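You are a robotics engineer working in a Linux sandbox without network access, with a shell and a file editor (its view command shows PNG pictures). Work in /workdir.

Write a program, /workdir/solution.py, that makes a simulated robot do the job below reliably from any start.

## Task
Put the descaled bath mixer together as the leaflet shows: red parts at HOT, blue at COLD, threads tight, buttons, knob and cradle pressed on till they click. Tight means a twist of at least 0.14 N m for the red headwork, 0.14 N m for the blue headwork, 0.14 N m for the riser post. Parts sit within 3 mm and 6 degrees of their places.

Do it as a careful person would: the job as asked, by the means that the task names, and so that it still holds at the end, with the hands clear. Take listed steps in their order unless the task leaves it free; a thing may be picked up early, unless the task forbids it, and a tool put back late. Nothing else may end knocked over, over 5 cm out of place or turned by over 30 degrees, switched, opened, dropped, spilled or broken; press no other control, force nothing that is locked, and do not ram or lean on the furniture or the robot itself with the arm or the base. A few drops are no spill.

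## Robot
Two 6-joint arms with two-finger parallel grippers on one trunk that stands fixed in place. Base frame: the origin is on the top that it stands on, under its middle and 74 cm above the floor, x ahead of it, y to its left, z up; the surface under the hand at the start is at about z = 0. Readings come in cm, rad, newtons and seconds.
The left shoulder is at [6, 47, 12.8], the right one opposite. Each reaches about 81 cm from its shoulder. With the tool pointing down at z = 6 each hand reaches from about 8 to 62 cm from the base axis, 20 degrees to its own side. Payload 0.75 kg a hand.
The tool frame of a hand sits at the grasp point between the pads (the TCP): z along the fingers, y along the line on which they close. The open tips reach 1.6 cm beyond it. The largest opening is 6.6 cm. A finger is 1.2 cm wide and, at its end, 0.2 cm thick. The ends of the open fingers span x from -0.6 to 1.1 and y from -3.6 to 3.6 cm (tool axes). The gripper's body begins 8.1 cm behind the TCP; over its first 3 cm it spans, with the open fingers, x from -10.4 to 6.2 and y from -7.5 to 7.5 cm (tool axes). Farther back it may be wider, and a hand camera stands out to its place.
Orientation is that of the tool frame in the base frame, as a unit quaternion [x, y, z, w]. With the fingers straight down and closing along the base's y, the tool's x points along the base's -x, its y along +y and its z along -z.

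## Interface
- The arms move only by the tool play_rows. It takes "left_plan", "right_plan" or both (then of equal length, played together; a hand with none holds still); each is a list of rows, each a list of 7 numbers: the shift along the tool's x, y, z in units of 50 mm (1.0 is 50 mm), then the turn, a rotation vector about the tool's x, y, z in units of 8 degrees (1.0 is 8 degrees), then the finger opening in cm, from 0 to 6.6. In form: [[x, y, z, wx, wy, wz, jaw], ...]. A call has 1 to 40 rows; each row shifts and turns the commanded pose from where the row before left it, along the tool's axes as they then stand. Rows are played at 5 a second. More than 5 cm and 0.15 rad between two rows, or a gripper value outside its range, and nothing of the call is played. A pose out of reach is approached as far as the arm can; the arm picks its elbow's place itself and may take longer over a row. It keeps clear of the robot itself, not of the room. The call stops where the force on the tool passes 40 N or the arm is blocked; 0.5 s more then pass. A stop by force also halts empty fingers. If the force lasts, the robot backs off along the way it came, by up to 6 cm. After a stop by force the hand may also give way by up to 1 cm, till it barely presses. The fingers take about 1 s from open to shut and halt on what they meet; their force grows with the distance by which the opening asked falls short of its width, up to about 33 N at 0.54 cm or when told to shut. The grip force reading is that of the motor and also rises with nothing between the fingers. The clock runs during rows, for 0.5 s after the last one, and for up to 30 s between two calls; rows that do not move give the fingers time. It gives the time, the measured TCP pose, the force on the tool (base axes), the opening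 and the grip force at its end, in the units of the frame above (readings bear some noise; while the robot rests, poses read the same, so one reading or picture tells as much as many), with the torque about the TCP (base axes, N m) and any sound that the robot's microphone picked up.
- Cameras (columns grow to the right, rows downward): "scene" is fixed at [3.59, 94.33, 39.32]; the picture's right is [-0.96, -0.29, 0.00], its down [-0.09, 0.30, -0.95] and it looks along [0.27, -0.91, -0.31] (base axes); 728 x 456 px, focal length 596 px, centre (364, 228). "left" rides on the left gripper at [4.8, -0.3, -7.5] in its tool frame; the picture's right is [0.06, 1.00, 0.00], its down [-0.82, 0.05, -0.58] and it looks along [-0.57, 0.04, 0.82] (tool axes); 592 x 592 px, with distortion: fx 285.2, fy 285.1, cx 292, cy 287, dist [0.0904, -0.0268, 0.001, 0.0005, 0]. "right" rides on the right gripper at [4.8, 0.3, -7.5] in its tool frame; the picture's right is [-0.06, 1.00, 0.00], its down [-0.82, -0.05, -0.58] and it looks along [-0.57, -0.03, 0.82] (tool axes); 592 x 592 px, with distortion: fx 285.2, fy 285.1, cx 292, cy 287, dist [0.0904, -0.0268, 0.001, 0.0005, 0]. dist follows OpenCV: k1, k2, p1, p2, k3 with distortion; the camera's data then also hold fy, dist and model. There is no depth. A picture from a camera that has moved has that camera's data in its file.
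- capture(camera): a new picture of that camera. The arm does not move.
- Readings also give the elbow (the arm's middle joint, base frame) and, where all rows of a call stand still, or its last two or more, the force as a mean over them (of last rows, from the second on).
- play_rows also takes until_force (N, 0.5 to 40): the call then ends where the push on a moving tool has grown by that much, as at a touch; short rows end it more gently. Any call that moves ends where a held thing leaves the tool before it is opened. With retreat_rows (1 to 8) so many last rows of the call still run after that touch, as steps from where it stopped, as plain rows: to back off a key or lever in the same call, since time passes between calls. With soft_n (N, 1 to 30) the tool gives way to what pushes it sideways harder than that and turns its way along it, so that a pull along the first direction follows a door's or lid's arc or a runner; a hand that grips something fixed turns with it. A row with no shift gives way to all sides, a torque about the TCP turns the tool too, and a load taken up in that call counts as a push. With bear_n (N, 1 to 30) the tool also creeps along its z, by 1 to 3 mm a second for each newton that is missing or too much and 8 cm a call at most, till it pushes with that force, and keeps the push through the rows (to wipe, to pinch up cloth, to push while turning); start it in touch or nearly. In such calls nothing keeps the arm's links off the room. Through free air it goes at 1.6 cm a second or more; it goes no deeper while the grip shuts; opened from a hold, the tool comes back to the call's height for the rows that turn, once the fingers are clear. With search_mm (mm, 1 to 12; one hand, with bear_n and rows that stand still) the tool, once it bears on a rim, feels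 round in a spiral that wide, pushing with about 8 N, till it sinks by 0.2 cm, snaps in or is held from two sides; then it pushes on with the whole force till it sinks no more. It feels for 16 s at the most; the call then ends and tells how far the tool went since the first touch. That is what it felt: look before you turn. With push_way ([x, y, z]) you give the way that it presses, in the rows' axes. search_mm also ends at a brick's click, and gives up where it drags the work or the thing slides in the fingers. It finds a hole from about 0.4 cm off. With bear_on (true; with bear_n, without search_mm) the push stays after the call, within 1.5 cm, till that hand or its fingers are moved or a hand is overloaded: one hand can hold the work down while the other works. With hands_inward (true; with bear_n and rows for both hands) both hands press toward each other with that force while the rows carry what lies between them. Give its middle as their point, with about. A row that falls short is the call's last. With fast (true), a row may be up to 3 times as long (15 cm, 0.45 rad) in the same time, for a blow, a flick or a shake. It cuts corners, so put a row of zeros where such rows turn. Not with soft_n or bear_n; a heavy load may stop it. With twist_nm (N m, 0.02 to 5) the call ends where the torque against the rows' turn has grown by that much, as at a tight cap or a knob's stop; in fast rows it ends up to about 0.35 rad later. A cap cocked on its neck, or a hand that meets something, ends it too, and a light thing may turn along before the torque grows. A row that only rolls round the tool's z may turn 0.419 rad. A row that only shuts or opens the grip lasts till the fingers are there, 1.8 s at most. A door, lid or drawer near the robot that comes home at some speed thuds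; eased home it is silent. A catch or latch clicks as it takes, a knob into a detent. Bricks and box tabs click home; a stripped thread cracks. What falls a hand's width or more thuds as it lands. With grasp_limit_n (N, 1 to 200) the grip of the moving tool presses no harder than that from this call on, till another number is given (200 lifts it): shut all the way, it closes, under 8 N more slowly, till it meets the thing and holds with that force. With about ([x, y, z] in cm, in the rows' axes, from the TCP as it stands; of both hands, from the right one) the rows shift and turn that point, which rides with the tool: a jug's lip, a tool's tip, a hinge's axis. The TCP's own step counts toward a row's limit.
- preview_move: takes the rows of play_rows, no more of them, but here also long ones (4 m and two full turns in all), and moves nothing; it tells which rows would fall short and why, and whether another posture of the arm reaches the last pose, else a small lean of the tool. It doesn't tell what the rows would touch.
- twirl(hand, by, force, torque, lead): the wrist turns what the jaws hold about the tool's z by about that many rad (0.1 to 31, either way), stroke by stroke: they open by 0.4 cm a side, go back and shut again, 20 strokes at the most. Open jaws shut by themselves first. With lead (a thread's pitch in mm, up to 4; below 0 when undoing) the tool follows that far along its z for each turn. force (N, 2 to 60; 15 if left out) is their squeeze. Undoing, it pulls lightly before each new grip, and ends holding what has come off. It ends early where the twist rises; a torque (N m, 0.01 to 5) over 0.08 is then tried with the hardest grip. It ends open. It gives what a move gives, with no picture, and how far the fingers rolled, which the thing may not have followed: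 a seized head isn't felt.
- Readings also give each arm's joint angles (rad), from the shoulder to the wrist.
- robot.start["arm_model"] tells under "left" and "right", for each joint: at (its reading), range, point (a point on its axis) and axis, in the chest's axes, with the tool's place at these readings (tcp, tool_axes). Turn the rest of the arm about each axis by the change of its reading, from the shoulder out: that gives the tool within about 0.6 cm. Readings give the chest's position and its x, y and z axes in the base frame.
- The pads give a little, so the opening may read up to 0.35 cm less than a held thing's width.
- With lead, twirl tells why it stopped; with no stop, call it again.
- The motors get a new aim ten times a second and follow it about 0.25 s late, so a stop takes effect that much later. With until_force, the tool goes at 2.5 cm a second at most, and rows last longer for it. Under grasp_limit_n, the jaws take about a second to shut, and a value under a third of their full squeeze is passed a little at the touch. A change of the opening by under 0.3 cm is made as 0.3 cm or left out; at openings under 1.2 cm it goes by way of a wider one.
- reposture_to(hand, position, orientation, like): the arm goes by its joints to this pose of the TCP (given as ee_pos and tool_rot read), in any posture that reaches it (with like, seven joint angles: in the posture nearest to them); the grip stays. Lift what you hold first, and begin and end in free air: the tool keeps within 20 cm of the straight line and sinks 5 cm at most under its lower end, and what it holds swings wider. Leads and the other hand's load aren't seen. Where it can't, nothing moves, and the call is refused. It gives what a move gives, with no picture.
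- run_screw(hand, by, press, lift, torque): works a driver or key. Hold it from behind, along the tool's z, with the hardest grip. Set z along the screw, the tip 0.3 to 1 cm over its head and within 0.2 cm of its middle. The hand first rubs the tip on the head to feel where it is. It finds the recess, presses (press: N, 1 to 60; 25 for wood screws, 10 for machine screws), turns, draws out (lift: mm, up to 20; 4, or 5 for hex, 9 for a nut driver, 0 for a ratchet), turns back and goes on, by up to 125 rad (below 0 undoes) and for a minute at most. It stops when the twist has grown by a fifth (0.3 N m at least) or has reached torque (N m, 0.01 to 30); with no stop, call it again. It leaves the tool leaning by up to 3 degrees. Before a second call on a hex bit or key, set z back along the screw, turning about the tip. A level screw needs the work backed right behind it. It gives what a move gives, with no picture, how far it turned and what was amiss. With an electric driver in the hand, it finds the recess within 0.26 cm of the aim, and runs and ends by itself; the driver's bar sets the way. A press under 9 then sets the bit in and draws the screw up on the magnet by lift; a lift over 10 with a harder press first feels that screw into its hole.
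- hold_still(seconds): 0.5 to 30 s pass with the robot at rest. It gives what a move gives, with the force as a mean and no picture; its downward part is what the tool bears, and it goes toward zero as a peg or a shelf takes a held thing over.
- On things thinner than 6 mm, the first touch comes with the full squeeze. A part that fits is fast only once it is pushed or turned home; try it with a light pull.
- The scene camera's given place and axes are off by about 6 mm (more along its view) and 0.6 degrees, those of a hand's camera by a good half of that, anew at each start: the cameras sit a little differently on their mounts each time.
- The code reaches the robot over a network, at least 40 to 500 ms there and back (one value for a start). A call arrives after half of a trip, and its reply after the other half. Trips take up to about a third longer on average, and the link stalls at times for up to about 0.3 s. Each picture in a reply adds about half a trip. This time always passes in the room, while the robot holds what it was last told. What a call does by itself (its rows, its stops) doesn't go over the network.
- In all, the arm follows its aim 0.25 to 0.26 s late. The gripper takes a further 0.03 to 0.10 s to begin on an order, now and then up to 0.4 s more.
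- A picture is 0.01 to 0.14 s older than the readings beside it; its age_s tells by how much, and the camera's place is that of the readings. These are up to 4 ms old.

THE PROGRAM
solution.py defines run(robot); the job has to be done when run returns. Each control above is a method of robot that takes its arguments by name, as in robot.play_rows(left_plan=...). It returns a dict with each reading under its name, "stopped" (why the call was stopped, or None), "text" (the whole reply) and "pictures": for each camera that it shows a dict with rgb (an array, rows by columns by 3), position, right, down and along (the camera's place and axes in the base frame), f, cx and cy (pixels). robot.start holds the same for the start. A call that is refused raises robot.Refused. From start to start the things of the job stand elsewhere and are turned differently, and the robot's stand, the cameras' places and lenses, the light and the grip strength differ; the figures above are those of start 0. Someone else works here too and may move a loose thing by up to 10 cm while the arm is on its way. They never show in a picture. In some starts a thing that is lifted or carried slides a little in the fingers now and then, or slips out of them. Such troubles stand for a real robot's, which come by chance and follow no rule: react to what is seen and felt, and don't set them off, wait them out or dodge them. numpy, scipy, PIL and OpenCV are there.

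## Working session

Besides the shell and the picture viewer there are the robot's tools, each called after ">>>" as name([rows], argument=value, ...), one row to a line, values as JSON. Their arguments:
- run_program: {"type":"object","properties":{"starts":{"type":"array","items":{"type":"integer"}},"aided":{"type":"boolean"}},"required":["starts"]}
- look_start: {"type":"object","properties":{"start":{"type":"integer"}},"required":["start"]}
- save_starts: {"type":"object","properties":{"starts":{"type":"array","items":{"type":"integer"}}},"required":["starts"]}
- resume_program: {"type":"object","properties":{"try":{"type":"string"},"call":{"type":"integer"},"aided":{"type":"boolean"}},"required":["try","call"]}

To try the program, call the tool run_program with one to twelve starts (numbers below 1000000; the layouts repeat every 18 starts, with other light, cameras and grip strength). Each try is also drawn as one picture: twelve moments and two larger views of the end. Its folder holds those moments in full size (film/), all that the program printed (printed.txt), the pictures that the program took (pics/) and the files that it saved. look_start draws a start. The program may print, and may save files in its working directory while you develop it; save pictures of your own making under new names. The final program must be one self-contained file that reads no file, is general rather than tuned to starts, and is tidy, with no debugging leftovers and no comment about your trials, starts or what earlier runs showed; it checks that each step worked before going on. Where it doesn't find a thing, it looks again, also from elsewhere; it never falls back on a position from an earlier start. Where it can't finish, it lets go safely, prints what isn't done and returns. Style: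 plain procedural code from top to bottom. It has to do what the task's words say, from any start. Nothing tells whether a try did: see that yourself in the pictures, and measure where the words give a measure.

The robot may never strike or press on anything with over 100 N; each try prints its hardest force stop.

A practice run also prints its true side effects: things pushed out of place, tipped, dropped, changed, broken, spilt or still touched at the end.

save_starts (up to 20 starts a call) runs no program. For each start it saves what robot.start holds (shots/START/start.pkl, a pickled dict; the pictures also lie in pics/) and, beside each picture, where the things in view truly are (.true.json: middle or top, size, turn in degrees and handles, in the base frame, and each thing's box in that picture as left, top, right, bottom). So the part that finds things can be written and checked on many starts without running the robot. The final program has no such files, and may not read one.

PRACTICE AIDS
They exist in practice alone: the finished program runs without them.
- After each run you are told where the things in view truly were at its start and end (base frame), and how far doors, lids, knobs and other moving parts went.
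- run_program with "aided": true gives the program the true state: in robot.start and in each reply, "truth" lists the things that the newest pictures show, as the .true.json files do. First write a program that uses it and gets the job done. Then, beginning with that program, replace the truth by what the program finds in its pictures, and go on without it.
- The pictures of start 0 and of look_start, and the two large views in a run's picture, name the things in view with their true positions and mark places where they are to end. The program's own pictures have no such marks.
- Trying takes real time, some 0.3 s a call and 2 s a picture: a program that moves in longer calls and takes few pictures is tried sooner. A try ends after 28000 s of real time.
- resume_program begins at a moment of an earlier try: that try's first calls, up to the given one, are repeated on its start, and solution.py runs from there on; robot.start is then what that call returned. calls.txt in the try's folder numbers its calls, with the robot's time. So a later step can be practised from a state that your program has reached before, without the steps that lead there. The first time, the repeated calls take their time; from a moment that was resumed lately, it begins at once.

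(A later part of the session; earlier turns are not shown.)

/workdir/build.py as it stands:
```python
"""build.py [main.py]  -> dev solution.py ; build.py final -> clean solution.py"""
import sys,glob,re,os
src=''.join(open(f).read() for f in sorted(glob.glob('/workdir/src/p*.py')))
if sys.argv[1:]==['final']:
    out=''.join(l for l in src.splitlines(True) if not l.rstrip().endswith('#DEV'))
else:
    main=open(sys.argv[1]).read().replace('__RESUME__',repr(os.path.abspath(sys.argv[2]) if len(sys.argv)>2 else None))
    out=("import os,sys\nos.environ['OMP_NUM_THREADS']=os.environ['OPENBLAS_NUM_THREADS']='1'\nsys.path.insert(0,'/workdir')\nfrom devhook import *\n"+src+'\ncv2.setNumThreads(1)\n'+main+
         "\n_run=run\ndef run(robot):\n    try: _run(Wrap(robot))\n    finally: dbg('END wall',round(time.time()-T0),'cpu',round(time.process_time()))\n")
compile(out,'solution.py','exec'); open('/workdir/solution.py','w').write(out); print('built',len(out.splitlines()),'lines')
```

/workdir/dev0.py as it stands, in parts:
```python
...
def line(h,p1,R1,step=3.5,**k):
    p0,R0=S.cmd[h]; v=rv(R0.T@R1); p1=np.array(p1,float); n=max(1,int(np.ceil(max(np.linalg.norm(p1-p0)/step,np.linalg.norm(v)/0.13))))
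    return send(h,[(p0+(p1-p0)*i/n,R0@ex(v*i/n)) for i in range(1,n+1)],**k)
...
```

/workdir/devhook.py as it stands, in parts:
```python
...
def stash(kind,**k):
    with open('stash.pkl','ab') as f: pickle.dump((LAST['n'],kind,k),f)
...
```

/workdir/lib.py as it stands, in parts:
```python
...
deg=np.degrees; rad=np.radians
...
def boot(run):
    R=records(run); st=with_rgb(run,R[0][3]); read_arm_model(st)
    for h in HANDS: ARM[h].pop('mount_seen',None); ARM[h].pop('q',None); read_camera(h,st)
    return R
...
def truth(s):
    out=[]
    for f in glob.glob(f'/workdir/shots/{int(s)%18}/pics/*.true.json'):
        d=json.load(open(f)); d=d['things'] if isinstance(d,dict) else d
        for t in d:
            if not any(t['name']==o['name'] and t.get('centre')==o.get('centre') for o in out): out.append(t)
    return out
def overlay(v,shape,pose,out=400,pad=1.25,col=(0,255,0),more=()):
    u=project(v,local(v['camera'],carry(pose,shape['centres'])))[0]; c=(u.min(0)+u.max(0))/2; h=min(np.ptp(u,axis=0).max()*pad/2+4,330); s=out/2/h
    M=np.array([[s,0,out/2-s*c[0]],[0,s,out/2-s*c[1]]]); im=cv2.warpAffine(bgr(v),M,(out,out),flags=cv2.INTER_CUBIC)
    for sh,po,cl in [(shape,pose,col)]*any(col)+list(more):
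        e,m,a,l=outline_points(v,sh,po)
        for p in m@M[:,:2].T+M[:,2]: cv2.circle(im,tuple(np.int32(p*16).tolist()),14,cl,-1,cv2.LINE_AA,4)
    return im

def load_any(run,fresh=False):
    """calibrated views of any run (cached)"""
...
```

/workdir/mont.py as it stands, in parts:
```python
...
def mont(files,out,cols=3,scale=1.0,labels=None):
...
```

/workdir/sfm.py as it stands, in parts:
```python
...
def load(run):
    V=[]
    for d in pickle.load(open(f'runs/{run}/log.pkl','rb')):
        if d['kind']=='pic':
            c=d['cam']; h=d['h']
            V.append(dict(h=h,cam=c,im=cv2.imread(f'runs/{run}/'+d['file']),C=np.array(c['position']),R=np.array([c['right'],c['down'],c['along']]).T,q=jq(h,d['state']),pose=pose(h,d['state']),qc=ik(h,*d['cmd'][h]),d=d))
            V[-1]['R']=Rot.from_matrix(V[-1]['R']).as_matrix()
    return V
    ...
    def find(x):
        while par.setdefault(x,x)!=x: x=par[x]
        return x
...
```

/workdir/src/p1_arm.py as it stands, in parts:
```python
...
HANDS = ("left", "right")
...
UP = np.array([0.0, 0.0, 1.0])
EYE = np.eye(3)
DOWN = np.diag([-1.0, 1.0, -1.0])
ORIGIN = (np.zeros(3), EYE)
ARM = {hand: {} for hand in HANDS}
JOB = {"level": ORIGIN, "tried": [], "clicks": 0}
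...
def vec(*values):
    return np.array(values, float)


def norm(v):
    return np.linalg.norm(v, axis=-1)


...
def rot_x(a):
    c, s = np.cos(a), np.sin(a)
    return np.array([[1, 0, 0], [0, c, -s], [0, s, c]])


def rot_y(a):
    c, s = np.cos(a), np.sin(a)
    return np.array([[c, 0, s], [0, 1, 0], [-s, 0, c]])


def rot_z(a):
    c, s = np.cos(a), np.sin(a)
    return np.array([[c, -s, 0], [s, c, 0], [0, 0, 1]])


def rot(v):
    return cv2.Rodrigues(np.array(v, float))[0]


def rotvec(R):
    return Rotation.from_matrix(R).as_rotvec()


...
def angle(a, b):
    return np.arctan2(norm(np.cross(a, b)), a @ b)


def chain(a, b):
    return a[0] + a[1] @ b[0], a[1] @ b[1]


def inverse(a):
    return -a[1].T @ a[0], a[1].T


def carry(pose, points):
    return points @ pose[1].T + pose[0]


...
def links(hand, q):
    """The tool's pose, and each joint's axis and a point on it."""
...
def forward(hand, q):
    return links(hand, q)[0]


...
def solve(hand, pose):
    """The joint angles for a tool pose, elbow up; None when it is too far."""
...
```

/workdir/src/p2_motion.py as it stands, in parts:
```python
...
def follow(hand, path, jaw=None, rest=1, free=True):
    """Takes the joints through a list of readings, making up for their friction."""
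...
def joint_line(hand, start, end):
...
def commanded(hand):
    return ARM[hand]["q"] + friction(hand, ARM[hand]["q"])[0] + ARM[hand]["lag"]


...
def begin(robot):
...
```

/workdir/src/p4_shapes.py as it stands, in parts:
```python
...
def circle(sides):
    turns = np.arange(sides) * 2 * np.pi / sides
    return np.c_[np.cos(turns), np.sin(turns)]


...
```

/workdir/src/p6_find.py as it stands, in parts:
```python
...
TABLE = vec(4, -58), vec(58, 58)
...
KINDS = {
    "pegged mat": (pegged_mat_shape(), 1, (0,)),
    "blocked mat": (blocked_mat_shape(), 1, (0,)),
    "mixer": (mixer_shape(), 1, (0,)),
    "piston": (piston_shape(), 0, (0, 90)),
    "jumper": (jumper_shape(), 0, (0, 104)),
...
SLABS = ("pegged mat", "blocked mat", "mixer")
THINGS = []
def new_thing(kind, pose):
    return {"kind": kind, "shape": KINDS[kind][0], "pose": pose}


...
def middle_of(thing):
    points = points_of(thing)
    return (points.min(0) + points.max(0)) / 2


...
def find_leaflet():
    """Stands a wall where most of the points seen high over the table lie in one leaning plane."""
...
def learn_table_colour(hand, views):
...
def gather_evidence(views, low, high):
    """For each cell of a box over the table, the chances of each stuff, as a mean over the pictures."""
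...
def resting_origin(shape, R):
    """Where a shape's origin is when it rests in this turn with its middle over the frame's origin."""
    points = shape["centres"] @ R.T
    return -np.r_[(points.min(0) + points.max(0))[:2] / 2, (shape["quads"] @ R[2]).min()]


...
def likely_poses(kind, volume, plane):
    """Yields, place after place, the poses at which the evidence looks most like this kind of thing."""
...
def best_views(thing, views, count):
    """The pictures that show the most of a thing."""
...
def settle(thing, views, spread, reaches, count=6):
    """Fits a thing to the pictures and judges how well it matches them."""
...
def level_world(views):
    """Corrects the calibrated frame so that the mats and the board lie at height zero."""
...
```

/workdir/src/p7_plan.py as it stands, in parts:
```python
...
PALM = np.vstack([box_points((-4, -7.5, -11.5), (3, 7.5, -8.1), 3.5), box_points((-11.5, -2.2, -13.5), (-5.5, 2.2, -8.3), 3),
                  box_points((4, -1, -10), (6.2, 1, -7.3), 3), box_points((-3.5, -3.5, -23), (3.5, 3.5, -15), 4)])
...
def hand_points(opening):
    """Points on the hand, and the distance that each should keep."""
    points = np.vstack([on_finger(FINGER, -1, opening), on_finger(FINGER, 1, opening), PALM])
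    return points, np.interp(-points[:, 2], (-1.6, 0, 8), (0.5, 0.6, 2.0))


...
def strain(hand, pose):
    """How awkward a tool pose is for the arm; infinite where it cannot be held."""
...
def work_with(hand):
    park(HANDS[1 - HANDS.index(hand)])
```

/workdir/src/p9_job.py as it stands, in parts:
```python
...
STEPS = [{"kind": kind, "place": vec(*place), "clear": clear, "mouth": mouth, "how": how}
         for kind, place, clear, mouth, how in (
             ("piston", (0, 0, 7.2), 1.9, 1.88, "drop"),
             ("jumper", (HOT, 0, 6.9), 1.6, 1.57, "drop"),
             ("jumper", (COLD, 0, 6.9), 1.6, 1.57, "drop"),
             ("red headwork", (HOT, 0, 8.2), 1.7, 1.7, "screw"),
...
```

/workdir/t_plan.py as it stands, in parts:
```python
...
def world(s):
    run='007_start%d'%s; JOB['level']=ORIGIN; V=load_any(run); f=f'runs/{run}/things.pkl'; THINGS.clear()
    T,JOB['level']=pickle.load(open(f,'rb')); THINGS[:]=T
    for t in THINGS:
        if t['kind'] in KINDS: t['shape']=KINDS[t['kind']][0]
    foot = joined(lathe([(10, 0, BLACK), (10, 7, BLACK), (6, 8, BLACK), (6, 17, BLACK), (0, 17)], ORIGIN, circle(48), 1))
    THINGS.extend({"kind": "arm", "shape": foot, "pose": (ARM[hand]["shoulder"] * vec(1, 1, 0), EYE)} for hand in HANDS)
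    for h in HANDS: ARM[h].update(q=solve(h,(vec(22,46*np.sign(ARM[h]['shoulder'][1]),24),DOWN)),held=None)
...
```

View /workdir/runs/010_start10/film.png

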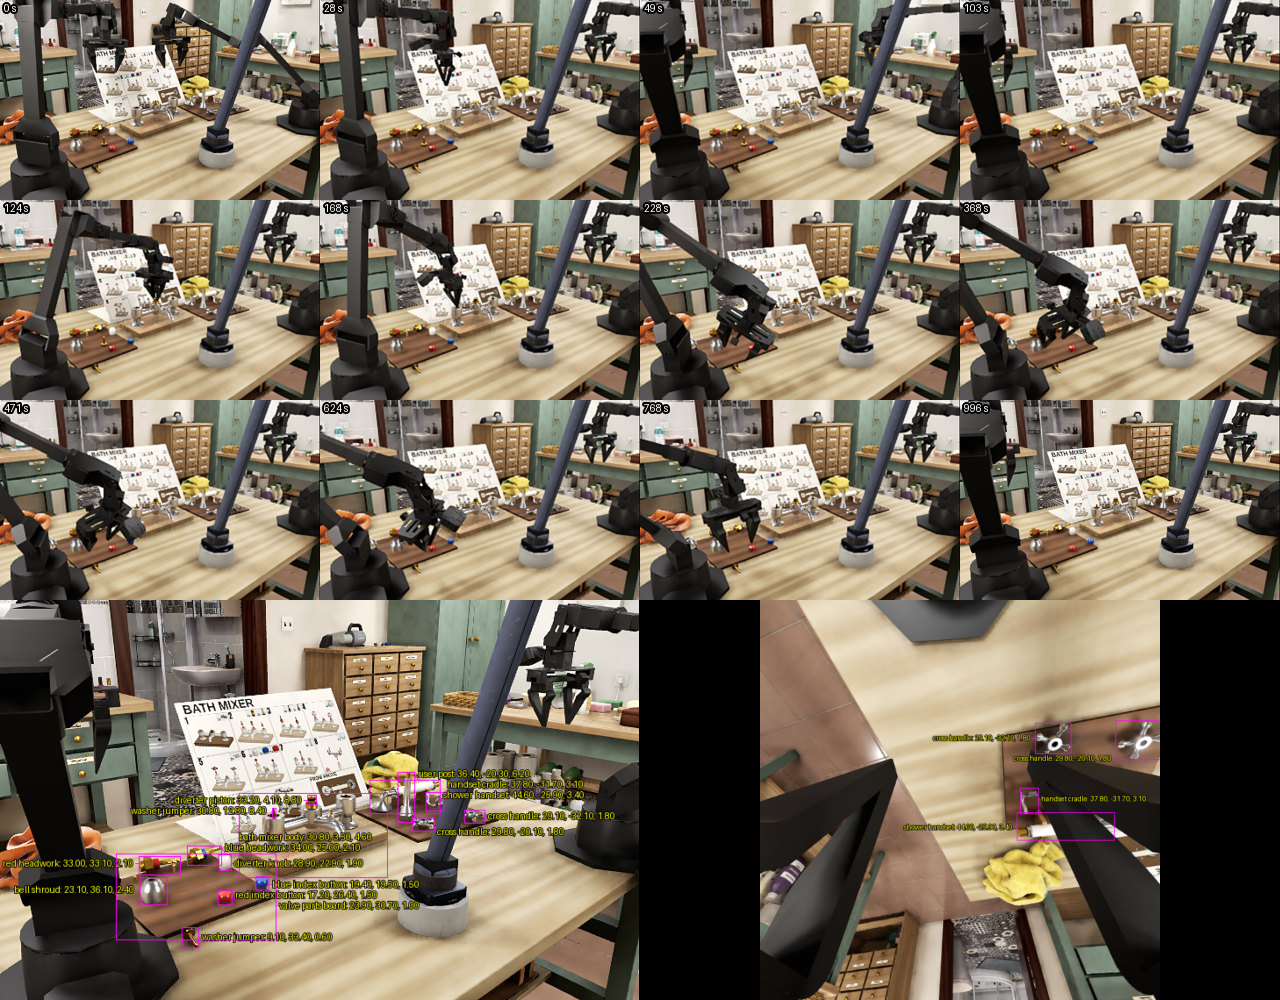

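```bash
cd /workdir; cat mont.py; cat > t_x.py <<'E'
from lib import *
ims=[]
for s in range(18):
    st=pickle.load(open(f'shots/{s}/start.pkl','rb')); p=st['pictures']['scene']; print(s,np.round(p['position']),np.round(p['along'],2),st['chest position'],st['arm_model']['left']['point'][1])
    ims.append(cv2.resize(p['rgb'][:,:,::-1],(320,200),interpolation=cv2.INTER_AREA))
print([k for k in st if k!='pictures'])
ims+=[ims[0]*0]*2
cv2.imwrite('v/a.png',np.vstack([np.hstack(ims[i:i+4]) for i in range(0,20,4)]))
E
python3 t_x.py
```

```text
import sys,cv2,numpy as np
def mont(files,out,cols=3,scale=1.0,labels=None):
    ims=[cv2.imread(f) if isinstance(f,str) else f for f in files]
    ims=[cv2.resize(i,None,fx=scale,fy=scale,interpolation=cv2.INTER_AREA if scale<1 else cv2.INTER_CUBIC) for i in ims]
    h=max(i.shape[0] for i in ims); w=max(i.shape[1] for i in ims)
    rows=(len(ims)+cols-1)//cols
    M=np.zeros((rows*h,cols*w,3),np.uint8)
    for k,i in enumerate(ims):
        M[k//cols*h:k//cols*h+i.shape[0],k%cols*w:k%cols*w+i.shape[1]]=i
        lab=labels[k] if labels else (files[k].split('/')[-1] if isinstance(files[k],str) else str(k))
        cv2.putText(M,lab,(k%cols*w+3,k//cols*h+14),0,0.45,(0,255,255),1)
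    cv2.imwrite(out,M)
if __name__=='__main__':
    mont(sys.argv[4:],sys.argv[1],int(sys.argv[2]),float(sys.argv[3]))
0 [ 4. 94. 39.] [ 0.27 -0.91 -0.31] [0.0, -0.03, 12.78] [6.0, 47.0, 0.0]
1 [-50.  55.  33.] [ 0.82 -0.53 -0.21] [0.01, 0.0, 12.79] [6.0, 47.0, 0.0]
2 [-49.  50.  38.] [ 0.82 -0.5  -0.27] [0.01, 0.01, 12.8] [6.0, 47.0, 0.0]
3 [ 19. -89.  52.] [ 0.1   0.87 -0.49] [-0.01, -0.0, 12.78] [6.0, 47.0, 0.0]
4 [-42.  51.  54.] [ 0.76 -0.47 -0.44] [0.02, -0.01, 12.82] [6.0, 47.0, 0.0]
5 [ 6. 86. 52.] [ 0.2  -0.84 -0.5 ] [-0.02, 0.02, 12.79] [6.0, 47.0, 0.0]
6 [-24. -80.  48.] [ 0.53  0.78 -0.35] [-0.0, 0.0, 12.8] [6.0, 47.0, 0.0]
7 [-43.  50.  56.] [ 0.77 -0.46 -0.45] [-0.01, 0.01, 12.79] [6.0, 47.0, 0.0]
8 [-50. 146.  82.] [ 0.47 -0.78 -0.41] [0.02, 0.01, 12.8] [6.0, 47.0, 0.0]
9 [-19. -69. 116.] [ 0.33  0.54 -0.77] [-0.0, 0.01, 12.81] [6.0, 47.0, 0.0]
10 [-58.  48.  42.] [ 0.86 -0.42 -0.3 ] [-0.0, 0.01, 12.8] [6.0, 47.0, 0.0]
11 [ 2. 92. 37.] [ 0.25 -0.93 -0.28] [0.01, -0.01, 12.79] [6.0, 47.0, 0.0]
12 [-36.  49.  52.] [ 0.76 -0.5  -0.42] [-0.02, 0.01, 12.79] [6.0, 47.0, 0.0]
13 [-47.  49.  56.] [ 0.8  -0.41 -0.43] [-0.03, -0.01, 12.8] [6.0, 47.0, 0.0]
14 [  8. -92.  39.] [ 0.27  0.92 -0.28] [0.0, -0.0, 12.81] [6.0, 47.0, 0.0]
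15 [-147. -198.  111.] [ 0.63  0.7  -0.34] [-0.0, -0.01, 12.8] [6.0, 47.0, 0.0]
16 [-25.  56.  71.] [ 0.6  -0.51 -0.61] [-0.01, 0.02, 12.8] [6.0, 47.0, 0.0]
17 [  4. -87.  33.] [ 0.33  0.92 -0.23] [-0.02, 0.01, 12.81] [6.0, 47.0, 0.0]
['stopped', 'text', 'time', 'left_ee_pos', 'left_tool_rot', 'left_ft_force', 'left_torque', 'left_opening', 'left_grasp_force', 'left_joint angles', 'left_elbow', 'right_ee_pos', 'right_tool_rot', 'right_ft_force', 'right_torque', 'right_opening', 'right_grasp_force', 'right_joint angles', 'right_elbow', 'chest position', 'chest axes', 'arm_model']
```

View /workdir/v/a.png

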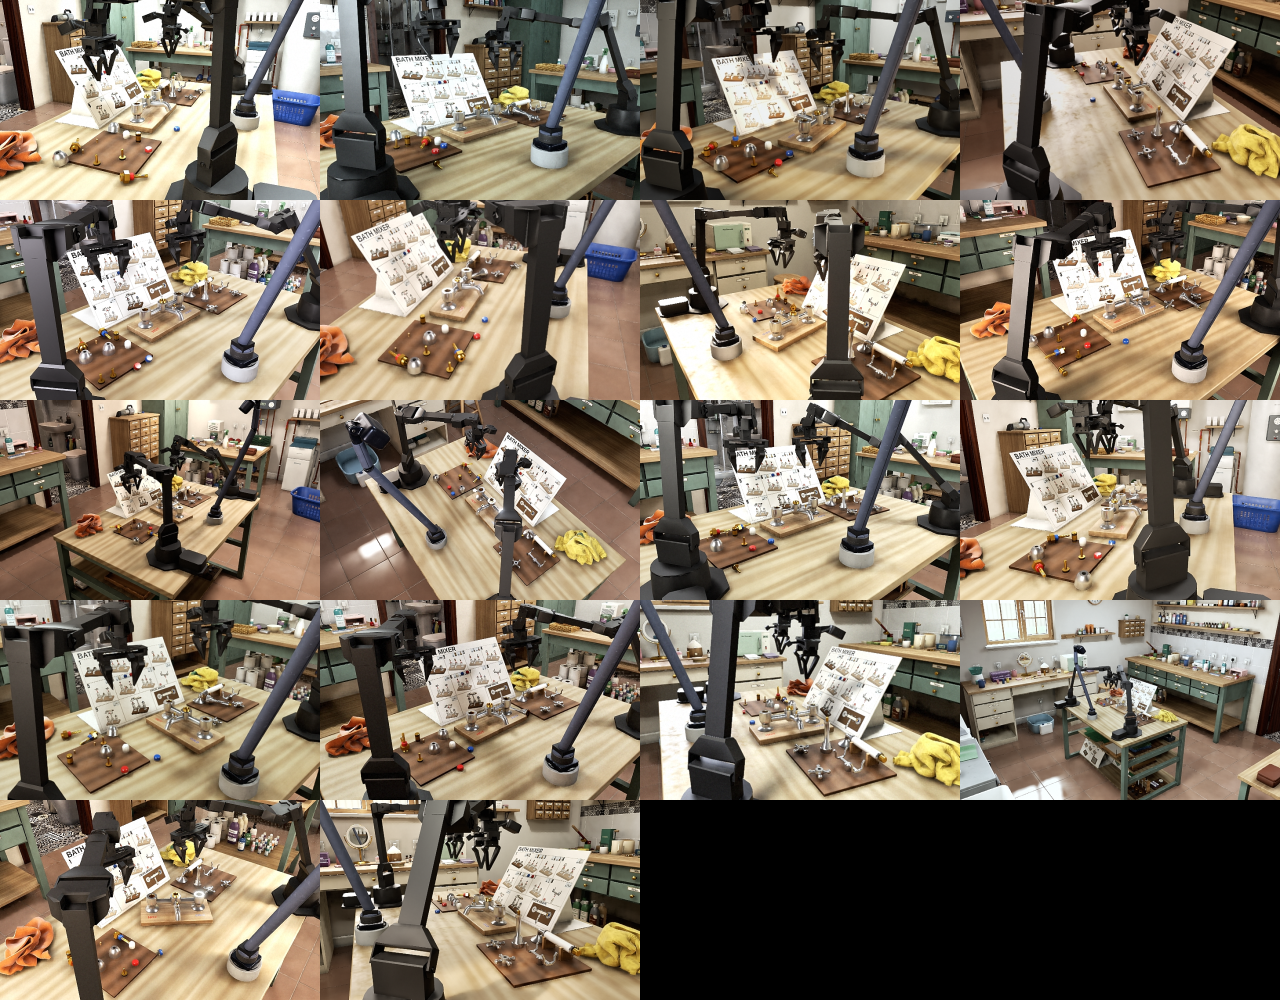

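```bash
cd /workdir; cat > m_map.py <<'E'

def run(robot):
    begin(robot); R0=robot.r
    seed=int(os.getcwd().split('start')[-1]); rng=np.random.default_rng(seed); hand=HANDS[seed%2]; s=1-2*(seed%2)
    work_with(hand)
    follow(hand,joint_line(hand,ARM[hand]['q'],solve(hand,(vec(25,20*s,22),DOWN))))
    out=[]; t0=time.time()
    while time.time()-t0<420:
        lean=np.arccos(rng.uniform(0.35,1)); p=vec(rng.uniform(3,28),s*rng.uniform(-12,50),rng.choice([1,2,4,7,12,20]))
        R=rot(lean*rot_z(rng.uniform(0,6.28))[:,0])@rot_z(rng.uniform(0,6.28))@DOWN
        if strain(hand,(p,R))==np.inf: continue
        q=solve(hand,(p,R)); last=commanded(hand); pose=forward(hand,last); rows=[]; qs=[]
        for k in range(1,13):
            qq=last+(q-last)*k/12; new=forward(hand,qq); step=chain(inverse(pose),new); qs.append(qq)
            rows.append([*map(float,np.r_[step[0]/5,np.degrees(rotvec(step[1]))/8]),6.6]); pose=new
        try: r=R0.preview_move(**{hand+'_plan':rows})
        except R0.Refused as e: r={'text':'REFUSED '+str(e)}
        out.append((hand,np.array(qs),{k:v for k,v in r.items() if k!='pictures'}))
    pickle.dump(out,open('map.pkl','wb')); print(len(out))
E
python3 build.py m_map.py
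```

```text
built 2081 lines
```

>>> run_program(starts=[0,1,2,4])

```text
start 0: the program ran to its end; ended at 124 s after 2307 calls; force stops 0; side effects: none; picture: runs/011_start0/film.png
truly, at the start (base frame, cm): bath mixer body middle [33.8, 4.1, 4.6], turned -94.0 degrees; washer jumper middle [31.7, 36.3, 2.3], turned -176.0 degrees; bell shroud middle [47.2, 42.3, 2.0], turned -56.0 degrees; washer jumper middle [36.9, 40.8, 2.3], turned -4.0 degrees; bell shroud middle [42.0, 20.7, 2.2], turned 9.0 degrees; diverter piston middle [31.2, 25.8, 2.4], turned -102.0 degrees; cross handle middle [23.8, -20.8, 1.8], turned -172.0 degrees; cross handle middle [21.1, -31.8, 1.8], turned -76.0 degrees; shower handset middle [39.0, -26.5, 3.4], turned -94.0 degrees; red headwork middle [25.4, 43.2, 1.1], turned 128.0 degrees; red index button middle [26.2, 30.5, 1.5], turned 33.0 degrees; blue headwork middle [47.1, 34.9, 2.1], turned -26.0 degrees; blue index button middle [22.2, 12.6, 0.7], turned -145.0 degrees; diverter knob middle [35.9, 24.3, 1.9], turned 179.0 degrees; riser post middle [32.0, -19.4, 6.2], turned -94.0 degrees; handset cradle middle [31.2, -30.9, 3.1], turned -94.0 degrees
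truly, at the end (base frame, cm): bath mixer body middle [33.8, 4.1, 4.6], turned -94.0 degrees; washer jumper middle [31.7, 36.3, 2.3], turned -176.0 degrees; bell shroud middle [47.2, 42.3, 2.0], turned -56.0 degrees; washer jumper middle [36.9, 40.8, 2.3], turned -4.0 degrees; bell shroud middle [42.0, 20.7, 2.2], turned 9.0 degrees; diverter piston middle [31.2, 25.8, 2.4], turned -102.0 degrees; cross handle middle [23.8, -20.8, 1.8], turned -172.0 degrees; cross handle middle [21.1, -31.8, 1.8], turned -76.0 degrees; shower handset middle [39.0, -26.5, 3.4], turned -94.0 degrees; red headwork middle [25.4, 43.2, 1.1], turned 128.0 degrees; red index button middle [26.2, 30.5, 1.5], turned 33.0 degrees; blue headwork middle [47.1, 34.9, 2.1], turned -26.0 degrees; blue index button middle [22.2, 12.6, 0.7], turned -145.0 degrees; diverter knob middle [35.9, 24.3, 1.9], turned 179.0 degrees; riser post middle [32.0, -19.4, 6.2], turned -94.0 degrees; handset cradle middle [31.2, -30.9, 3.1], turned -94.0 degrees
2305

start 1: the program ran to its end; ended at 207 s after 1275 calls; force stops 0; side effects: none; picture: runs/011_start1/film.png
truly, at the start (base frame, cm): bath mixer body middle [31.0, 1.8, 4.6], turned -80.0 degrees; washer jumper middle [28.9, 33.8, 2.3], turned -1.0 degrees; bell shroud middle [37.3, 31.7, 2.1], turned -161.0 degrees; washer jumper middle [12.0, 27.8, 0.6], turned -87.0 degrees; bell shroud middle [36.5, 22.8, 2.4], turned -154.0 degrees; diverter piston middle [29.2, 30.3, 2.4], turned -96.0 degrees; cross handle middle [28.7, -21.3, 1.8], turned -79.0 degrees; cross handle middle [25.7, -32.5, 1.3], turned -37.0 degrees; shower handset middle [43.9, -26.0, 3.4], turned -79.0 degrees; red headwork middle [25.2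, 26.5, 2.1], turned 141.0 degrees; red index button middle [19.1, 25.6, 1.5], turned -80.0 degrees; blue headwork middle [33.8, 37.5, 2.1], turned -72.0 degrees; blue index button middle [21.7, 21.7, 1.5], turned 103.0 degrees; diverter knob middle [25.5, 22.0, 1.9], turned -80.0 degrees; riser post middle [35.5, -22.5, 2.1], turned 122.0 degrees; handset cradle middle [37.5, -32.3, 3.1], turned -79.0 degrees
truly, at the end (base frame, cm): bath mixer body middle [31.0, 1.8, 4.6], turned -80.0 degrees; washer jumper middle [28.9, 33.8, 2.3], turned -1.0 degrees; bell shroud middle [37.3, 31.7, 2.1], turned -161.0 degrees; washer jumper middle [12.0, 27.8, 0.6], turned -87.0 degrees; bell shroud middle [36.5, 22.8, 2.4], turned -154.0 degrees; diverter piston middle [29.2, 30.3, 2.4], turned -96.0 degrees; cross handle middle [28.7, -21.3, 1.8], turned -79.0 degrees; cross handle middle [25.7, -32.5, 1.3], turned -37.0 degrees; shower handset middle [43.9, -26.0, 3.4], turned -79.0 degrees; red headwork middle [25.2, 26.5, 2.1], turned 141.0 degrees; red index button middle [19.1, 25.6, 1.5], turned -80.0 degrees; blue headwork middle [33.8, 37.5, 2.1], turned -72.0 degrees; blue index button middle [21.7, 21.7, 1.5], turned 103.0 degrees; diverter knob middle [25.5, 22.0, 1.9], turned -80.0 degrees; riser post middle [35.5, -22.5, 2.1], turned 122.0 degrees; handset cradle middle [37.5, -32.3, 3.1], turned -79.0 degrees
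1273

start 2: the program ran to its end; ended at 268 s after 529 calls; force stops 0; side effects: none; picture: runs/011_start2/film.png
truly, at the start (base frame, cm): bath mixer body middle [27.8, -1.1, 4.6], turned 117.0 degrees; washer jumper middle [10.0, 22.6, 0.6], turned -71.0 degrees; bell shroud middle [20.6, 33.4, 2.4], turned -147.0 degrees; washer jumper middle [16.1, 25.6, 2.3], turned -76.0 degrees; bell shroud middle [23.4, 23.9, 2.4], turned 115.0 degrees; diverter piston middle [28.5, 35.2, 2.4], turned 140.0 degrees; cross handle middle [28.4, -25.8, 1.8], turned 162.0 degrees; cross handle middle [30.9, -39.4, 1.8], turned 155.0 degrees; shower handset middle [45.9, -29.8, 3.4], turned -76.0 degrees; red headwork middle [33.3, 33.6, 1.3], turned 40.0 degrees; red index button middle [13.7, 19.5, 1.1], turned -45.0 degrees; blue headwork middle [31.7, 25.5, 4.2], turned -76.0 degrees; blue index button middle [16.2, 14.4, 1.5], turned 90.0 degrees; diverter knob middle [24.1, 17.6, 1.9], turned -76.0 degrees; riser post middle [37.0, -25.3, 6.2], turned -76.0 degrees; handset cradle middle [39.9, -36.4, 3.1], turned -76.0 degrees
truly, at the end (base frame, cm): bath mixer body middle [27.8, -1.1, 4.6], turned 117.0 degrees; washer jumper middle [10.0, 22.6, 0.6], turned -71.0 degrees; bell shroud middle [20.6, 33.4, 2.4], turned -147.0 degrees; washer jumper middle [16.1, 25.6, 2.3], turned -76.0 degrees; bell shroud middle [23.4, 23.9, 2.4], turned 115.0 degrees; diverter piston middle [28.5, 35.2, 2.4], turned 140.0 degrees; cross handle middle [28.4, -25.8, 1.8], turned 162.0 degrees; cross handle middle [30.9, -39.4, 1.8], turned 155.0 degrees; shower handset middle [45.9, -29.8, 3.4], turned -76.0 degrees; red headwork middle [33.3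, 33.6, 1.3], turned 40.0 degrees; red index button middle [13.7, 19.5, 1.1], turned -45.0 degrees; blue headwork middle [31.7, 25.5, 4.2], turned -76.0 degrees; blue index button middle [16.2, 14.4, 1.5], turned 90.0 degrees; diverter knob middle [24.1, 17.6, 1.9], turned -76.0 degrees; riser post middle [37.0, -25.3, 6.2], turned -76.0 degrees; handset cradle middle [39.9, -36.4, 3.1], turned -76.0 degrees
527

start 4: the program ran to its end; ended at 272 s after 538 calls; force stops 0; side effects: none; picture: runs/011_start4/film.png
truly, at the start (base frame, cm): bath mixer body middle [33.4, 2.5, 4.6], turned -76.0 degrees; washer jumper middle [16.0, 35.3, 2.3], turned 5.0 degrees; bell shroud middle [27.6, 35.7, 2.4], turned 133.0 degrees; washer jumper middle [16.3, 31.8, 2.3], turned 141.0 degrees; bell shroud middle [27.6, 28.3, 2.4], turned -76.0 degrees; diverter piston middle [32.3, 23.6, 2.4], turned -76.0 degrees; cross handle middle [30.8, -16.9, 1.8], turned 0.0 degrees; cross handle middle [36.0, -35.3, 1.8], turned 21.0 degrees; shower handset middle [48.2, -25.3, 3.4], turned -76.0 degrees; red headwork middle [34.8, 34.6, 2.1], turned -8.0 degrees; red index button middle [16.2, 24.3, 1.1], turned -92.0 degrees; blue headwork middle [35.6, 26.0, 2.1], turned -171.0 degrees; blue index button middle [17.5, 19.8, 1.1], turned 12.0 degrees; diverter knob middle [26.6, 22.2, 1.9], turned -76.0 degrees; riser post middle [39.3, -20.8, 6.2], turned -76.0 degrees; handset cradle middle [42.1, -31.9, 3.1], turned -76.0 degrees
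truly, at the end (base frame, cm): bath mixer body middle [33.4, 2.5, 4.6], turned -76.0 degrees; washer jumper middle [16.0, 35.3, 2.3], turned 5.0 degrees; bell shroud middle [27.6, 35.7, 2.4], turned 133.0 degrees; washer jumper middle [16.3, 31.8, 2.3], turned 141.0 degrees; bell shroud middle [27.6, 28.3, 2.4], turned -76.0 degrees; diverter piston middle [32.3, 23.6, 2.4], turned -76.0 degrees; cross handle middle [30.8, -16.9, 1.8], turned 0.0 degrees; cross handle middle [36.0, -35.3, 1.8], turned 21.0 degrees; shower handset middle [48.2, -25.3, 3.4], turned -76.0 degrees; red headwork middle [34.8, 34.6, 2.1], turned -8.0 degrees; red index button middle [16.2, 24.3, 1.1], turned -92.0 degrees; blue headwork middle [35.6, 26.0, 2.1], turned -171.0 degrees; blue index button middle [17.5, 19.8, 1.1], turned 12.0 degrees; diverter knob middle [26.6, 22.2, 1.9], turned -76.0 degrees; riser post middle [39.3, -20.8, 6.2], turned -76.0 degrees; handset cradle middle [42.1, -31.9, 3.1], turned -76.0 degrees
536
```

```bash
cd /workdir; cat > t_map.py <<'E'
from lib import *
import re,collections
boot('011_start0'); D=[]; C=collections.Counter()
for s in (0,1,2,4):
    for hand,qs,r in pickle.load(open(f'runs/011_start{s}/map.pkl','rb')):
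        t=r['text']; C[re.sub(r'[-\d.]+','N',t)[:200]]+=1
        D.append((hand,qs,t))
if __name__=='__main__':
    for k,v in C.most_common(6): print(v,k)
    print([t for h,q,t in D if 'body' in t][:3])
E
python3 t_map.py
```

```text
3454 every row is in reach
195 left hand would fall short: row N (row N: the arm would meet the robot's body; short by N cm and N rad; no clear posture reaches the last pose from here; it does with the tool turned by [N, N, N] rad 
150 left hand would fall short: row N, N, N (row N: the arm would meet the robot's body; short by N cm and N rad; no clear posture reaches the last pose from here)
132 left hand would fall short: row N, N (row N: the arm would meet the robot's body; short by N cm and N rad; no clear posture reaches the last pose from here)
126 left hand would fall short: row N, N, N, N (row N: the arm would meet the robot's body; short by N cm and N rad; no clear posture reaches the last pose from here)
83 left hand would fall short: row N, N (row N: the arm would meet the robot's body; short by N cm and N rad; no clear posture reaches the last pose from here; it does with the tool turned by [N, N, N] r
["left hand would fall short: row 12 (row 12: the arm would meet the robot's body; short by 2.1 cm and 0.14 rad; no clear posture reaches the last pose from here; it does with the tool turned by [0.087, 0.384, 0.349] rad about the base axes)", "left hand would fall short: row 12 (row 12: the arm would meet the robot's body; short by 1.8 cm and 0.279 rad; no clear posture reaches the last pose from here)", "left hand would fall short: row 9, 10, 11, 12 (row 9: the arm would meet the robot's body; short by 0.5 cm and 0.052 rad; no clear posture reaches the last pose from here)"]
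```

```bash
cd /workdir; cat >> t_map.py <<'E'
X=[]
for hand,qs,t in D:
    m=re.search(r'\(row (\d+): ([^;]*);',t); k=int(m.group(1))-1 if m else 12
    for i in range(max(k-2,0),min(k+1,12)):
        if i==k and 'body' not in m.group(2): continue
        X.append((hand,qs[i],i==k))
if __name__=='__main__':
    print(len(X),sum(x[2] for x in X),collections.Counter(re.findall(r'\(row \d+: ([^;]*);',' '.join(d[2] for d in D))))
    ims=[]
    for which in ('wrist','palm','tcp'):
      for ax in ((1,0),(1,2)):
        im=np.full((400,640,3),255,np.uint8)
        for g in range(-20,70,10): cv2.line(im,((g+25)*7,0),((g+25)*7,400),(220,220,220)); cv2.putText(im,str(g),((g+25)*7,395),0,0.35,0); cv2.line(im,(0,400-(g+15)*7),(640,400-(g+15)*7),(220,220,220)); cv2.putText(im,str(g),(0,400-(g+15)*7),0,0.35,0)
        for hand,q,bad in sorted(X,key=lambda x:x[2]):
            pose,axes,pts=links(hand,q); p={'wrist':pts[3],'palm':carry(pose,-10*UP),'tcp':pose[0]}[which]*vec(1,1 if hand=='left' else -1,1)
            cv2.circle(im,(int((p[ax[0]]+25)*7),int(400-(p[ax[1]]+15)*7)),1,(0,0,255) if bad else (0,170,0),-1)
        ims.append(im)
    cv2.imwrite('v/a.png',np.vstack([np.hstack(ims[i:i+2]) for i in (0,2)]))
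E
python3 t_map.py | tail -1
```

```text
10469 1187 Counter({"the arm would meet the robot's body": 1187})
```

View /workdir/v/a.png

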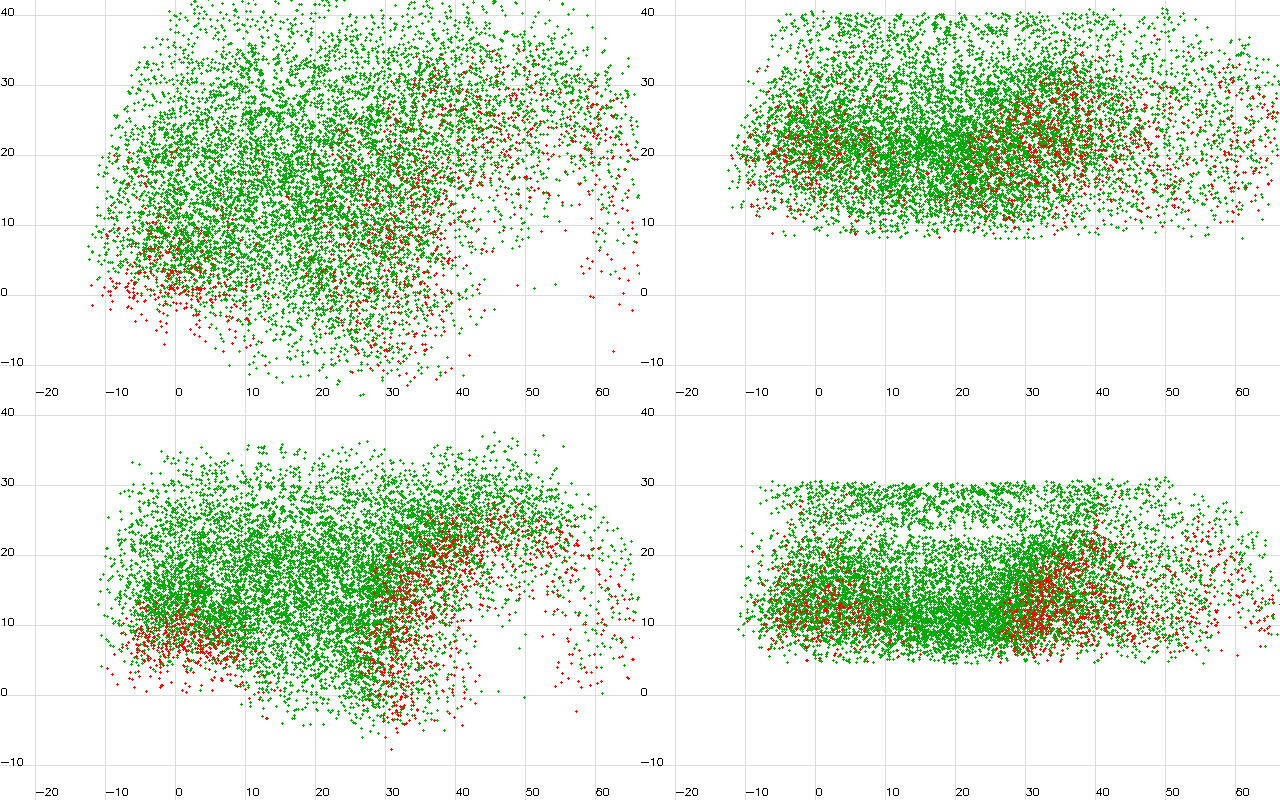

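```bash
cd /workdir; cat > t_x.py <<'E'
from t_map import *
from scipy.optimize import minimize
P=np.vstack([hand_points(6.6)[0]]); print(len(P),len(PALM))
W=[];E=[];y=[]
for hand,q,bad in X:
    pose,axes,pts=links(hand,q); m=vec(1,1 if hand=='left' else -1,1)
    W.append(carry(pose,P)*m); E.append((pts[1]+rot_z(q[0])@rot_y(q[1])@vec(0,0,30))*m); y.append(bad)
W=np.float32(W);E=np.array(E);y=np.array(y); S=vec(6,47,12.8)
for name,c in(('base',S),('mast',vec(0,0,0))):
    r=norm(W[...,:2]-c[:2]); out=[]
    for z in range(0,34,2):
        m=np.where((W[...,2]>=z)&(W[...,2]<z+2),r,99).min(1); out.append('%d:%.1f/%.1f'%(z,np.sort(m[~y])[1],np.sort(m[~y])[8]))
    print(name,*out)
def seg(W,a,b):
    d=(b-a); t=np.clip(((W-a)*d).sum(-1)/(d*d).sum(-1),0,1); return norm(W-a-t[...,None]*d)
F=np.c_[seg(W,S-12.8*UP,S-10*UP).min(1),seg(W,S-12.8*UP,S+2*UP).min(1),seg(W,S[None,None],E[:,None]).min(1),seg(W,vec(0,0,0),vec(0,0,6)).min(1),seg(W,vec(0,0,6),vec(-15,0,45)).min(1)]
def loss(r):
    m=(F-r).min(1); return np.mean(np.logaddexp(0,np.where(y,m,-m)/0.5)*np.where(y,3,1))
r=minimize(loss,[11,8,6,6,5],method='Nelder-Mead').x; m=(F-r).min(1); print(r)
for t in(-2,-1,0,1,2,3): print(t,'bad above',(y&(m>t)).sum(),'ok below',(~y&(m<t)).sum())
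for k in np.flatnonzero(y&(m>2))[:10]: p=forward(X[k][0],X[k][1]); print(p[0],p[1][:,2],p[1][:,0],X[k][1],F[k])
E
python3 t_x.py
```

```text
206 98
base 0:9.6/10.5 2:9.9/10.3 4:9.3/10.2 6:8.7/9.5 8:5.3/7.0 10:4.3/5.8 12:2.8/3.8 14:1.9/3.0 16:1.1/2.4 18:0.4/1.3 20:0.1/1.1 22:0.3/0.7 24:0.2/0.8 26:0.5/0.8 28:0.3/0.9 30:0.8/1.3 32:0.4/1.2
mast 0:4.0/5.6 2:4.3/4.7 4:2.7/4.1 6:1.5/2.8 8:1.2/1.7 10:0.5/1.2 12:0.4/0.9 14:0.1/0.5 16:0.2/0.6 18:0.4/0.6 20:0.0/0.6 22:0.2/0.6 24:0.1/0.4 26:0.2/0.5 28:0.3/0.7 30:0.5/0.9 32:0.5/0.9
[11.54  2.84  4.72  4.15  2.5 ]
-2 bad above 778 ok below 22
-1 bad above 389 ok below 130
0 bad above 115 ok below 417
1 bad above 14 ok below 1027
2 bad above 0 ok below 1781
3 bad above 0 ok below 2609
```

```bash
cd /workdir
cat > bench.py <<'E'
from lib import *
import lib
NAMES={'mixer':'bath mixer body','jumper':'washer jumper','shroud':'bell shroud','piston':'diverter piston','handle':'cross handle','handset':'shower handset','red button':'red index button','blue button':'blue index button','knob':'diverter knob','riser':'riser post','cradle':'handset cradle'}
RUNS={s:'007_start%d'%s for s in (0,1,2,3,5,7,9,11)}; RUNS.update({s:'010_start%d'%s for s in (4,6,8,10,12,13)})
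for d in sorted(glob.glob('/workdir/runs/0*_start*')):
    r=os.path.basename(d); s=int(r.split('start')[1])
    if int(r[:3])>11 and s not in RUNS and os.path.exists(d+'/stash.pkl'): RUNS[s]=r
def strip(T): return [dict(t,shape=None if t['kind'] in KINDS else t['shape']) for t in T]
def dress(T): return [dict(t,shape=t['shape'] or KINDS[t['kind']][0]) for t in T]
def world0(s):
    run=RUNS[s]; JOB['level']=ORIGIN; THINGS.clear(); V=load_any(run); f=f'runs/{run}/slabs.pkl'
    for h in HANDS: learn_table_colour(h,[v for v in V if v['hand']==h])
    if not os.path.exists(f):
        find(SLABS,V,*TABLE); level_world(V); find_leaflet(); pickle.dump((strip(THINGS),JOB['level'],[v['camera'] for v in V]),open(f,'wb'))
    T,JOB['level'],C=pickle.load(open(f,'rb')); THINGS[:]=dress(T)
    for v,c in zip(V,C): v['camera']=c
    return V
def judge(s):
    out=[]
    for t in THINGS:
        c=[(norm(middle_of(t)-o['centre']),o) for o in truth(s) if o['name']==NAMES.get(t['kind'],t['kind'])]
        if c and t['kind']!='mixer':
            d,o=min(c,key=lambda x:x[0]); a=deg(angle(t['pose'][1][:,2],UP))
            if d>1.3 or abs(a-o['tilt'])>8 and t['kind']!='piston' or t['match']<0.55: out.append('%s d%.1f t%d/%d m%.2f'%(t['kind'],d,a,o['tilt'],t['match']))
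    return out
if __name__=='__main__':
    f=open('find%s.txt'%sys.argv[1],'w')
    def dbg(*a,**k): print(*[('%.2f'%x if isinstance(x,(float,np.floating)) else x) for x in a],file=f,flush=True)
    lib.dbg=dbg
    for s in map(int,sys.argv[1:]):
        V=world0(s); dbg('START',s); t=time.time(); m=find([x['kind'] for x in STEPS],V,*TABLE)
        pickle.dump((strip(THINGS),JOB['level'],{h:ARM[h]['cal'] for h in HANDS}),open(f'runs/{RUNS[s]}/found.pkl','wb'))
        print(s,'%.0fs'%(time.time()-t),'missing',m,judge(s),flush=True)
E
cat > t_x.py <<'E'
from bench import *
ims=[]
for s,kind,c,Rs in((4,'riser',(39.3,-20.8,0.8),[EYE]),(6,'jumper',(22.5,39.3,0),[rot_z(a)@rot_x(1.8) for a in np.arange(0,6.2,.5)]),(12,'shroud',(41.05,17.3,0),[rot_z(a)@rot_x(.35) for a in np.arange(0,6.2,1)])):
    V=world0(s); sh=KINDS[kind][0]
    t=max((settle(new_thing(kind,(vec(*c)+resting_origin(sh,R),R)),V,[.6]*3+[.25,.25,.2],(0.7,.35,.15),5) for R in Rs),key=lambda t:t['match']); print(s,middle_of(t),t['match'],t['detail'])
    bv=best_views(t,V,5); ims+=[overlay(v,sh,t['pose'],250,1.3 if s==4 else 2.5) for v in bv]
    vol,plane=gather_evidence(V,vec(*c[:2])-8,vec(*c[:2])+8); lib.dbg=lambda *a,**k:print(*a)
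    for _ in zip(range(2),likely_poses(kind,vol,plane)): pass
    lib.dbg=lambda *a,**k:0
mont(ims,'v/a.png',5)
E
python3 t_x.py; grep -E "\[38 .*guess jumper" runs/010_start6/dbg.txt | head -8;  grep -E "\[38 .*guess shroud" runs/010_start12/dbg.txt | head -8
```

```text
4 [ 39.42 -20.62   6.21] 0.6489913423228123 (np.float64(0.6593288069315264), np.float64(0.9843212301661382), 5)
likely riser [ 45.7 -18.4   0.8] [0. 0. 1.] 0.5298860669136047
likely riser [ 44.04 -13.49   2.7 ] [ 0.27 -0.96 -0.1 ] 0.4918951690196991
likely riser [ 42.1  -19.45   2.7 ] [ 0.88  0.46 -0.1 ] 0.4437498450279236
likely riser [ 43.26 -21.29   2.7 ] [ 0.63  0.77 -0.1 ] 0.4329189658164978
likely riser [ 47.12 -12.86   2.7 ] [-0.14 -0.99 -0.1 ] 0.42878568172454834
likely riser [ 46.5 -16.4   0.8] [0. 0. 1.] 0.4790953993797302
likely riser [ 42.5  -18.65   2.7 ] [ 0.88  0.46 -0.1 ] 0.42593181133270264
likely riser [ 45.7  -20.04   2.7 ] [ 0.    0.99 -0.1 ] 0.3964588940143585
likely riser [ 41.68 -16.84   2.7 ] [ 0.99  0.07 -0.1 ] 0.3963029682636261
likely riser [ 49.3  -18.25   2.7 ] [-0.88  0.46 -0.1 ] 0.3775869309902191
6 [22.47 39.3   0.89] 0.69017031002768 (np.float64(0.69017031002768), np.float64(1.0), 5)
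likely jumper [25.3 31.7  0.8] [0. 0. 1.] 0.7049997448921204
likely jumper [22.5  37.92  1.  ] [ 0.    0.97 -0.24] 0.556165874004364
likely jumper [23.26 37.73  1.  ] [-0.42  0.87 -0.24] 0.5013812780380249
likely jumper [21.74 37.73  1.  ] [ 0.42  0.87 -0.24] 0.46045687794685364
12 [41.06 17.33  1.99] 0.6256787245175637 (np.float64(0.6256787245175637), np.float64(1.0), 5)
likely shroud [39.73 16.33  2.07] [ 0.96  0.27 -0.1 ] 0.5329458713531494
likely shroud [39.59 16.91  2.07] [ 0.99 -0.09 -0.1 ] 0.5147342085838318
likely shroud [39.92 18.45  2.87] [ 0.89 -0.44 -0.1 ] 0.5121080279350281
likely shroud [40.81 16.91  0.7 ] [ 0.34 -0.06  0.94] 0.5104937553405762
likely shroud [40.13 15.54  2.07] [ 0.79  0.6  -0.1 ] 0.5001538991928101
likely shroud [40.37 19.3   2.87] [ 0.67 -0.73 -0.1 ] 0.5084946155548096
likely shroud [42.25 19.3   3.1 ] [ 0. -0. -1.] 0.5027333498001099
likely shroud [39.92 18.85  2.87] [ 0.89 -0.44 -0.1 ] 0.47737935185432434
likely shroud [40.81 18.49  1.5 ] [0.34 0.06 0.94] 0.4702315330505371
likely shroud [41.19 19.73  2.87] [ 0.36 -0.93 -0.1 ] 0.4568757712841034
  [38 71s] guess jumper [38.37 26.03  3.2 ] 0.519 [0.52 1.   5.  ] True
  [38 71s] guess jumper [25.5  31.48  2.41] 0.717 [0.72 1.   5.  ] False
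  [38 71s] guess jumper [ 45.57 -47.68   1.14] 0.234 [0.25 0.95 5.  ] False
  [38 71s] guess jumper [36.15 17.37  2.55] 0.342 [0.34 1.   5.  ] True
  [38 71s] guess jumper [ 44.01 -37.61   1.47] 0.368 [0.37 1.   5.  ] False
  [38 71s] guess jumper [ 45.31 -44.96   0.43] 0.307 [0.31 1.   5.  ] False
  [38 71s] guess jumper [ 47.1  -50.79   0.83] 0.268 [0.27 1.   5.  ] False
  [38 71s] guess jumper [25.5  31.49  2.41] 0.719 [0.72 1.   8.  ] True
  [38 66s] guess shroud [30.84 24.06  2.35] 0.653 [0.65 1.   5.  ] False
  [38 66s] guess shroud [41.07 17.13  1.65] 0.415 [0.48 0.86 5.  ] False
  [38 66s] guess shroud [ 40.78 -27.73   3.08] 0.372 [0.37 1.   5.  ] True
  [38 66s] guess shroud [ 31.51 -35.17   1.19] 0.399 [0.4 1.  5. ] False
  [38 66s] guess shroud [ 39.25 -28.03   3.22] 0.308 [0.31 1.   5.  ] False
  [38 66s] guess shroud [41.18 18.83  2.8 ] 0.343 [0.34 1.   5.  ] False
  [38 66s] guess shroud [ 27.62 -17.49   0.2 ] 0.407 [0.41 1.   5.  ] False
  [38 66s] guess shroud [30.84 24.05  2.38] 0.646 [0.65 1.   8.  ] True
```

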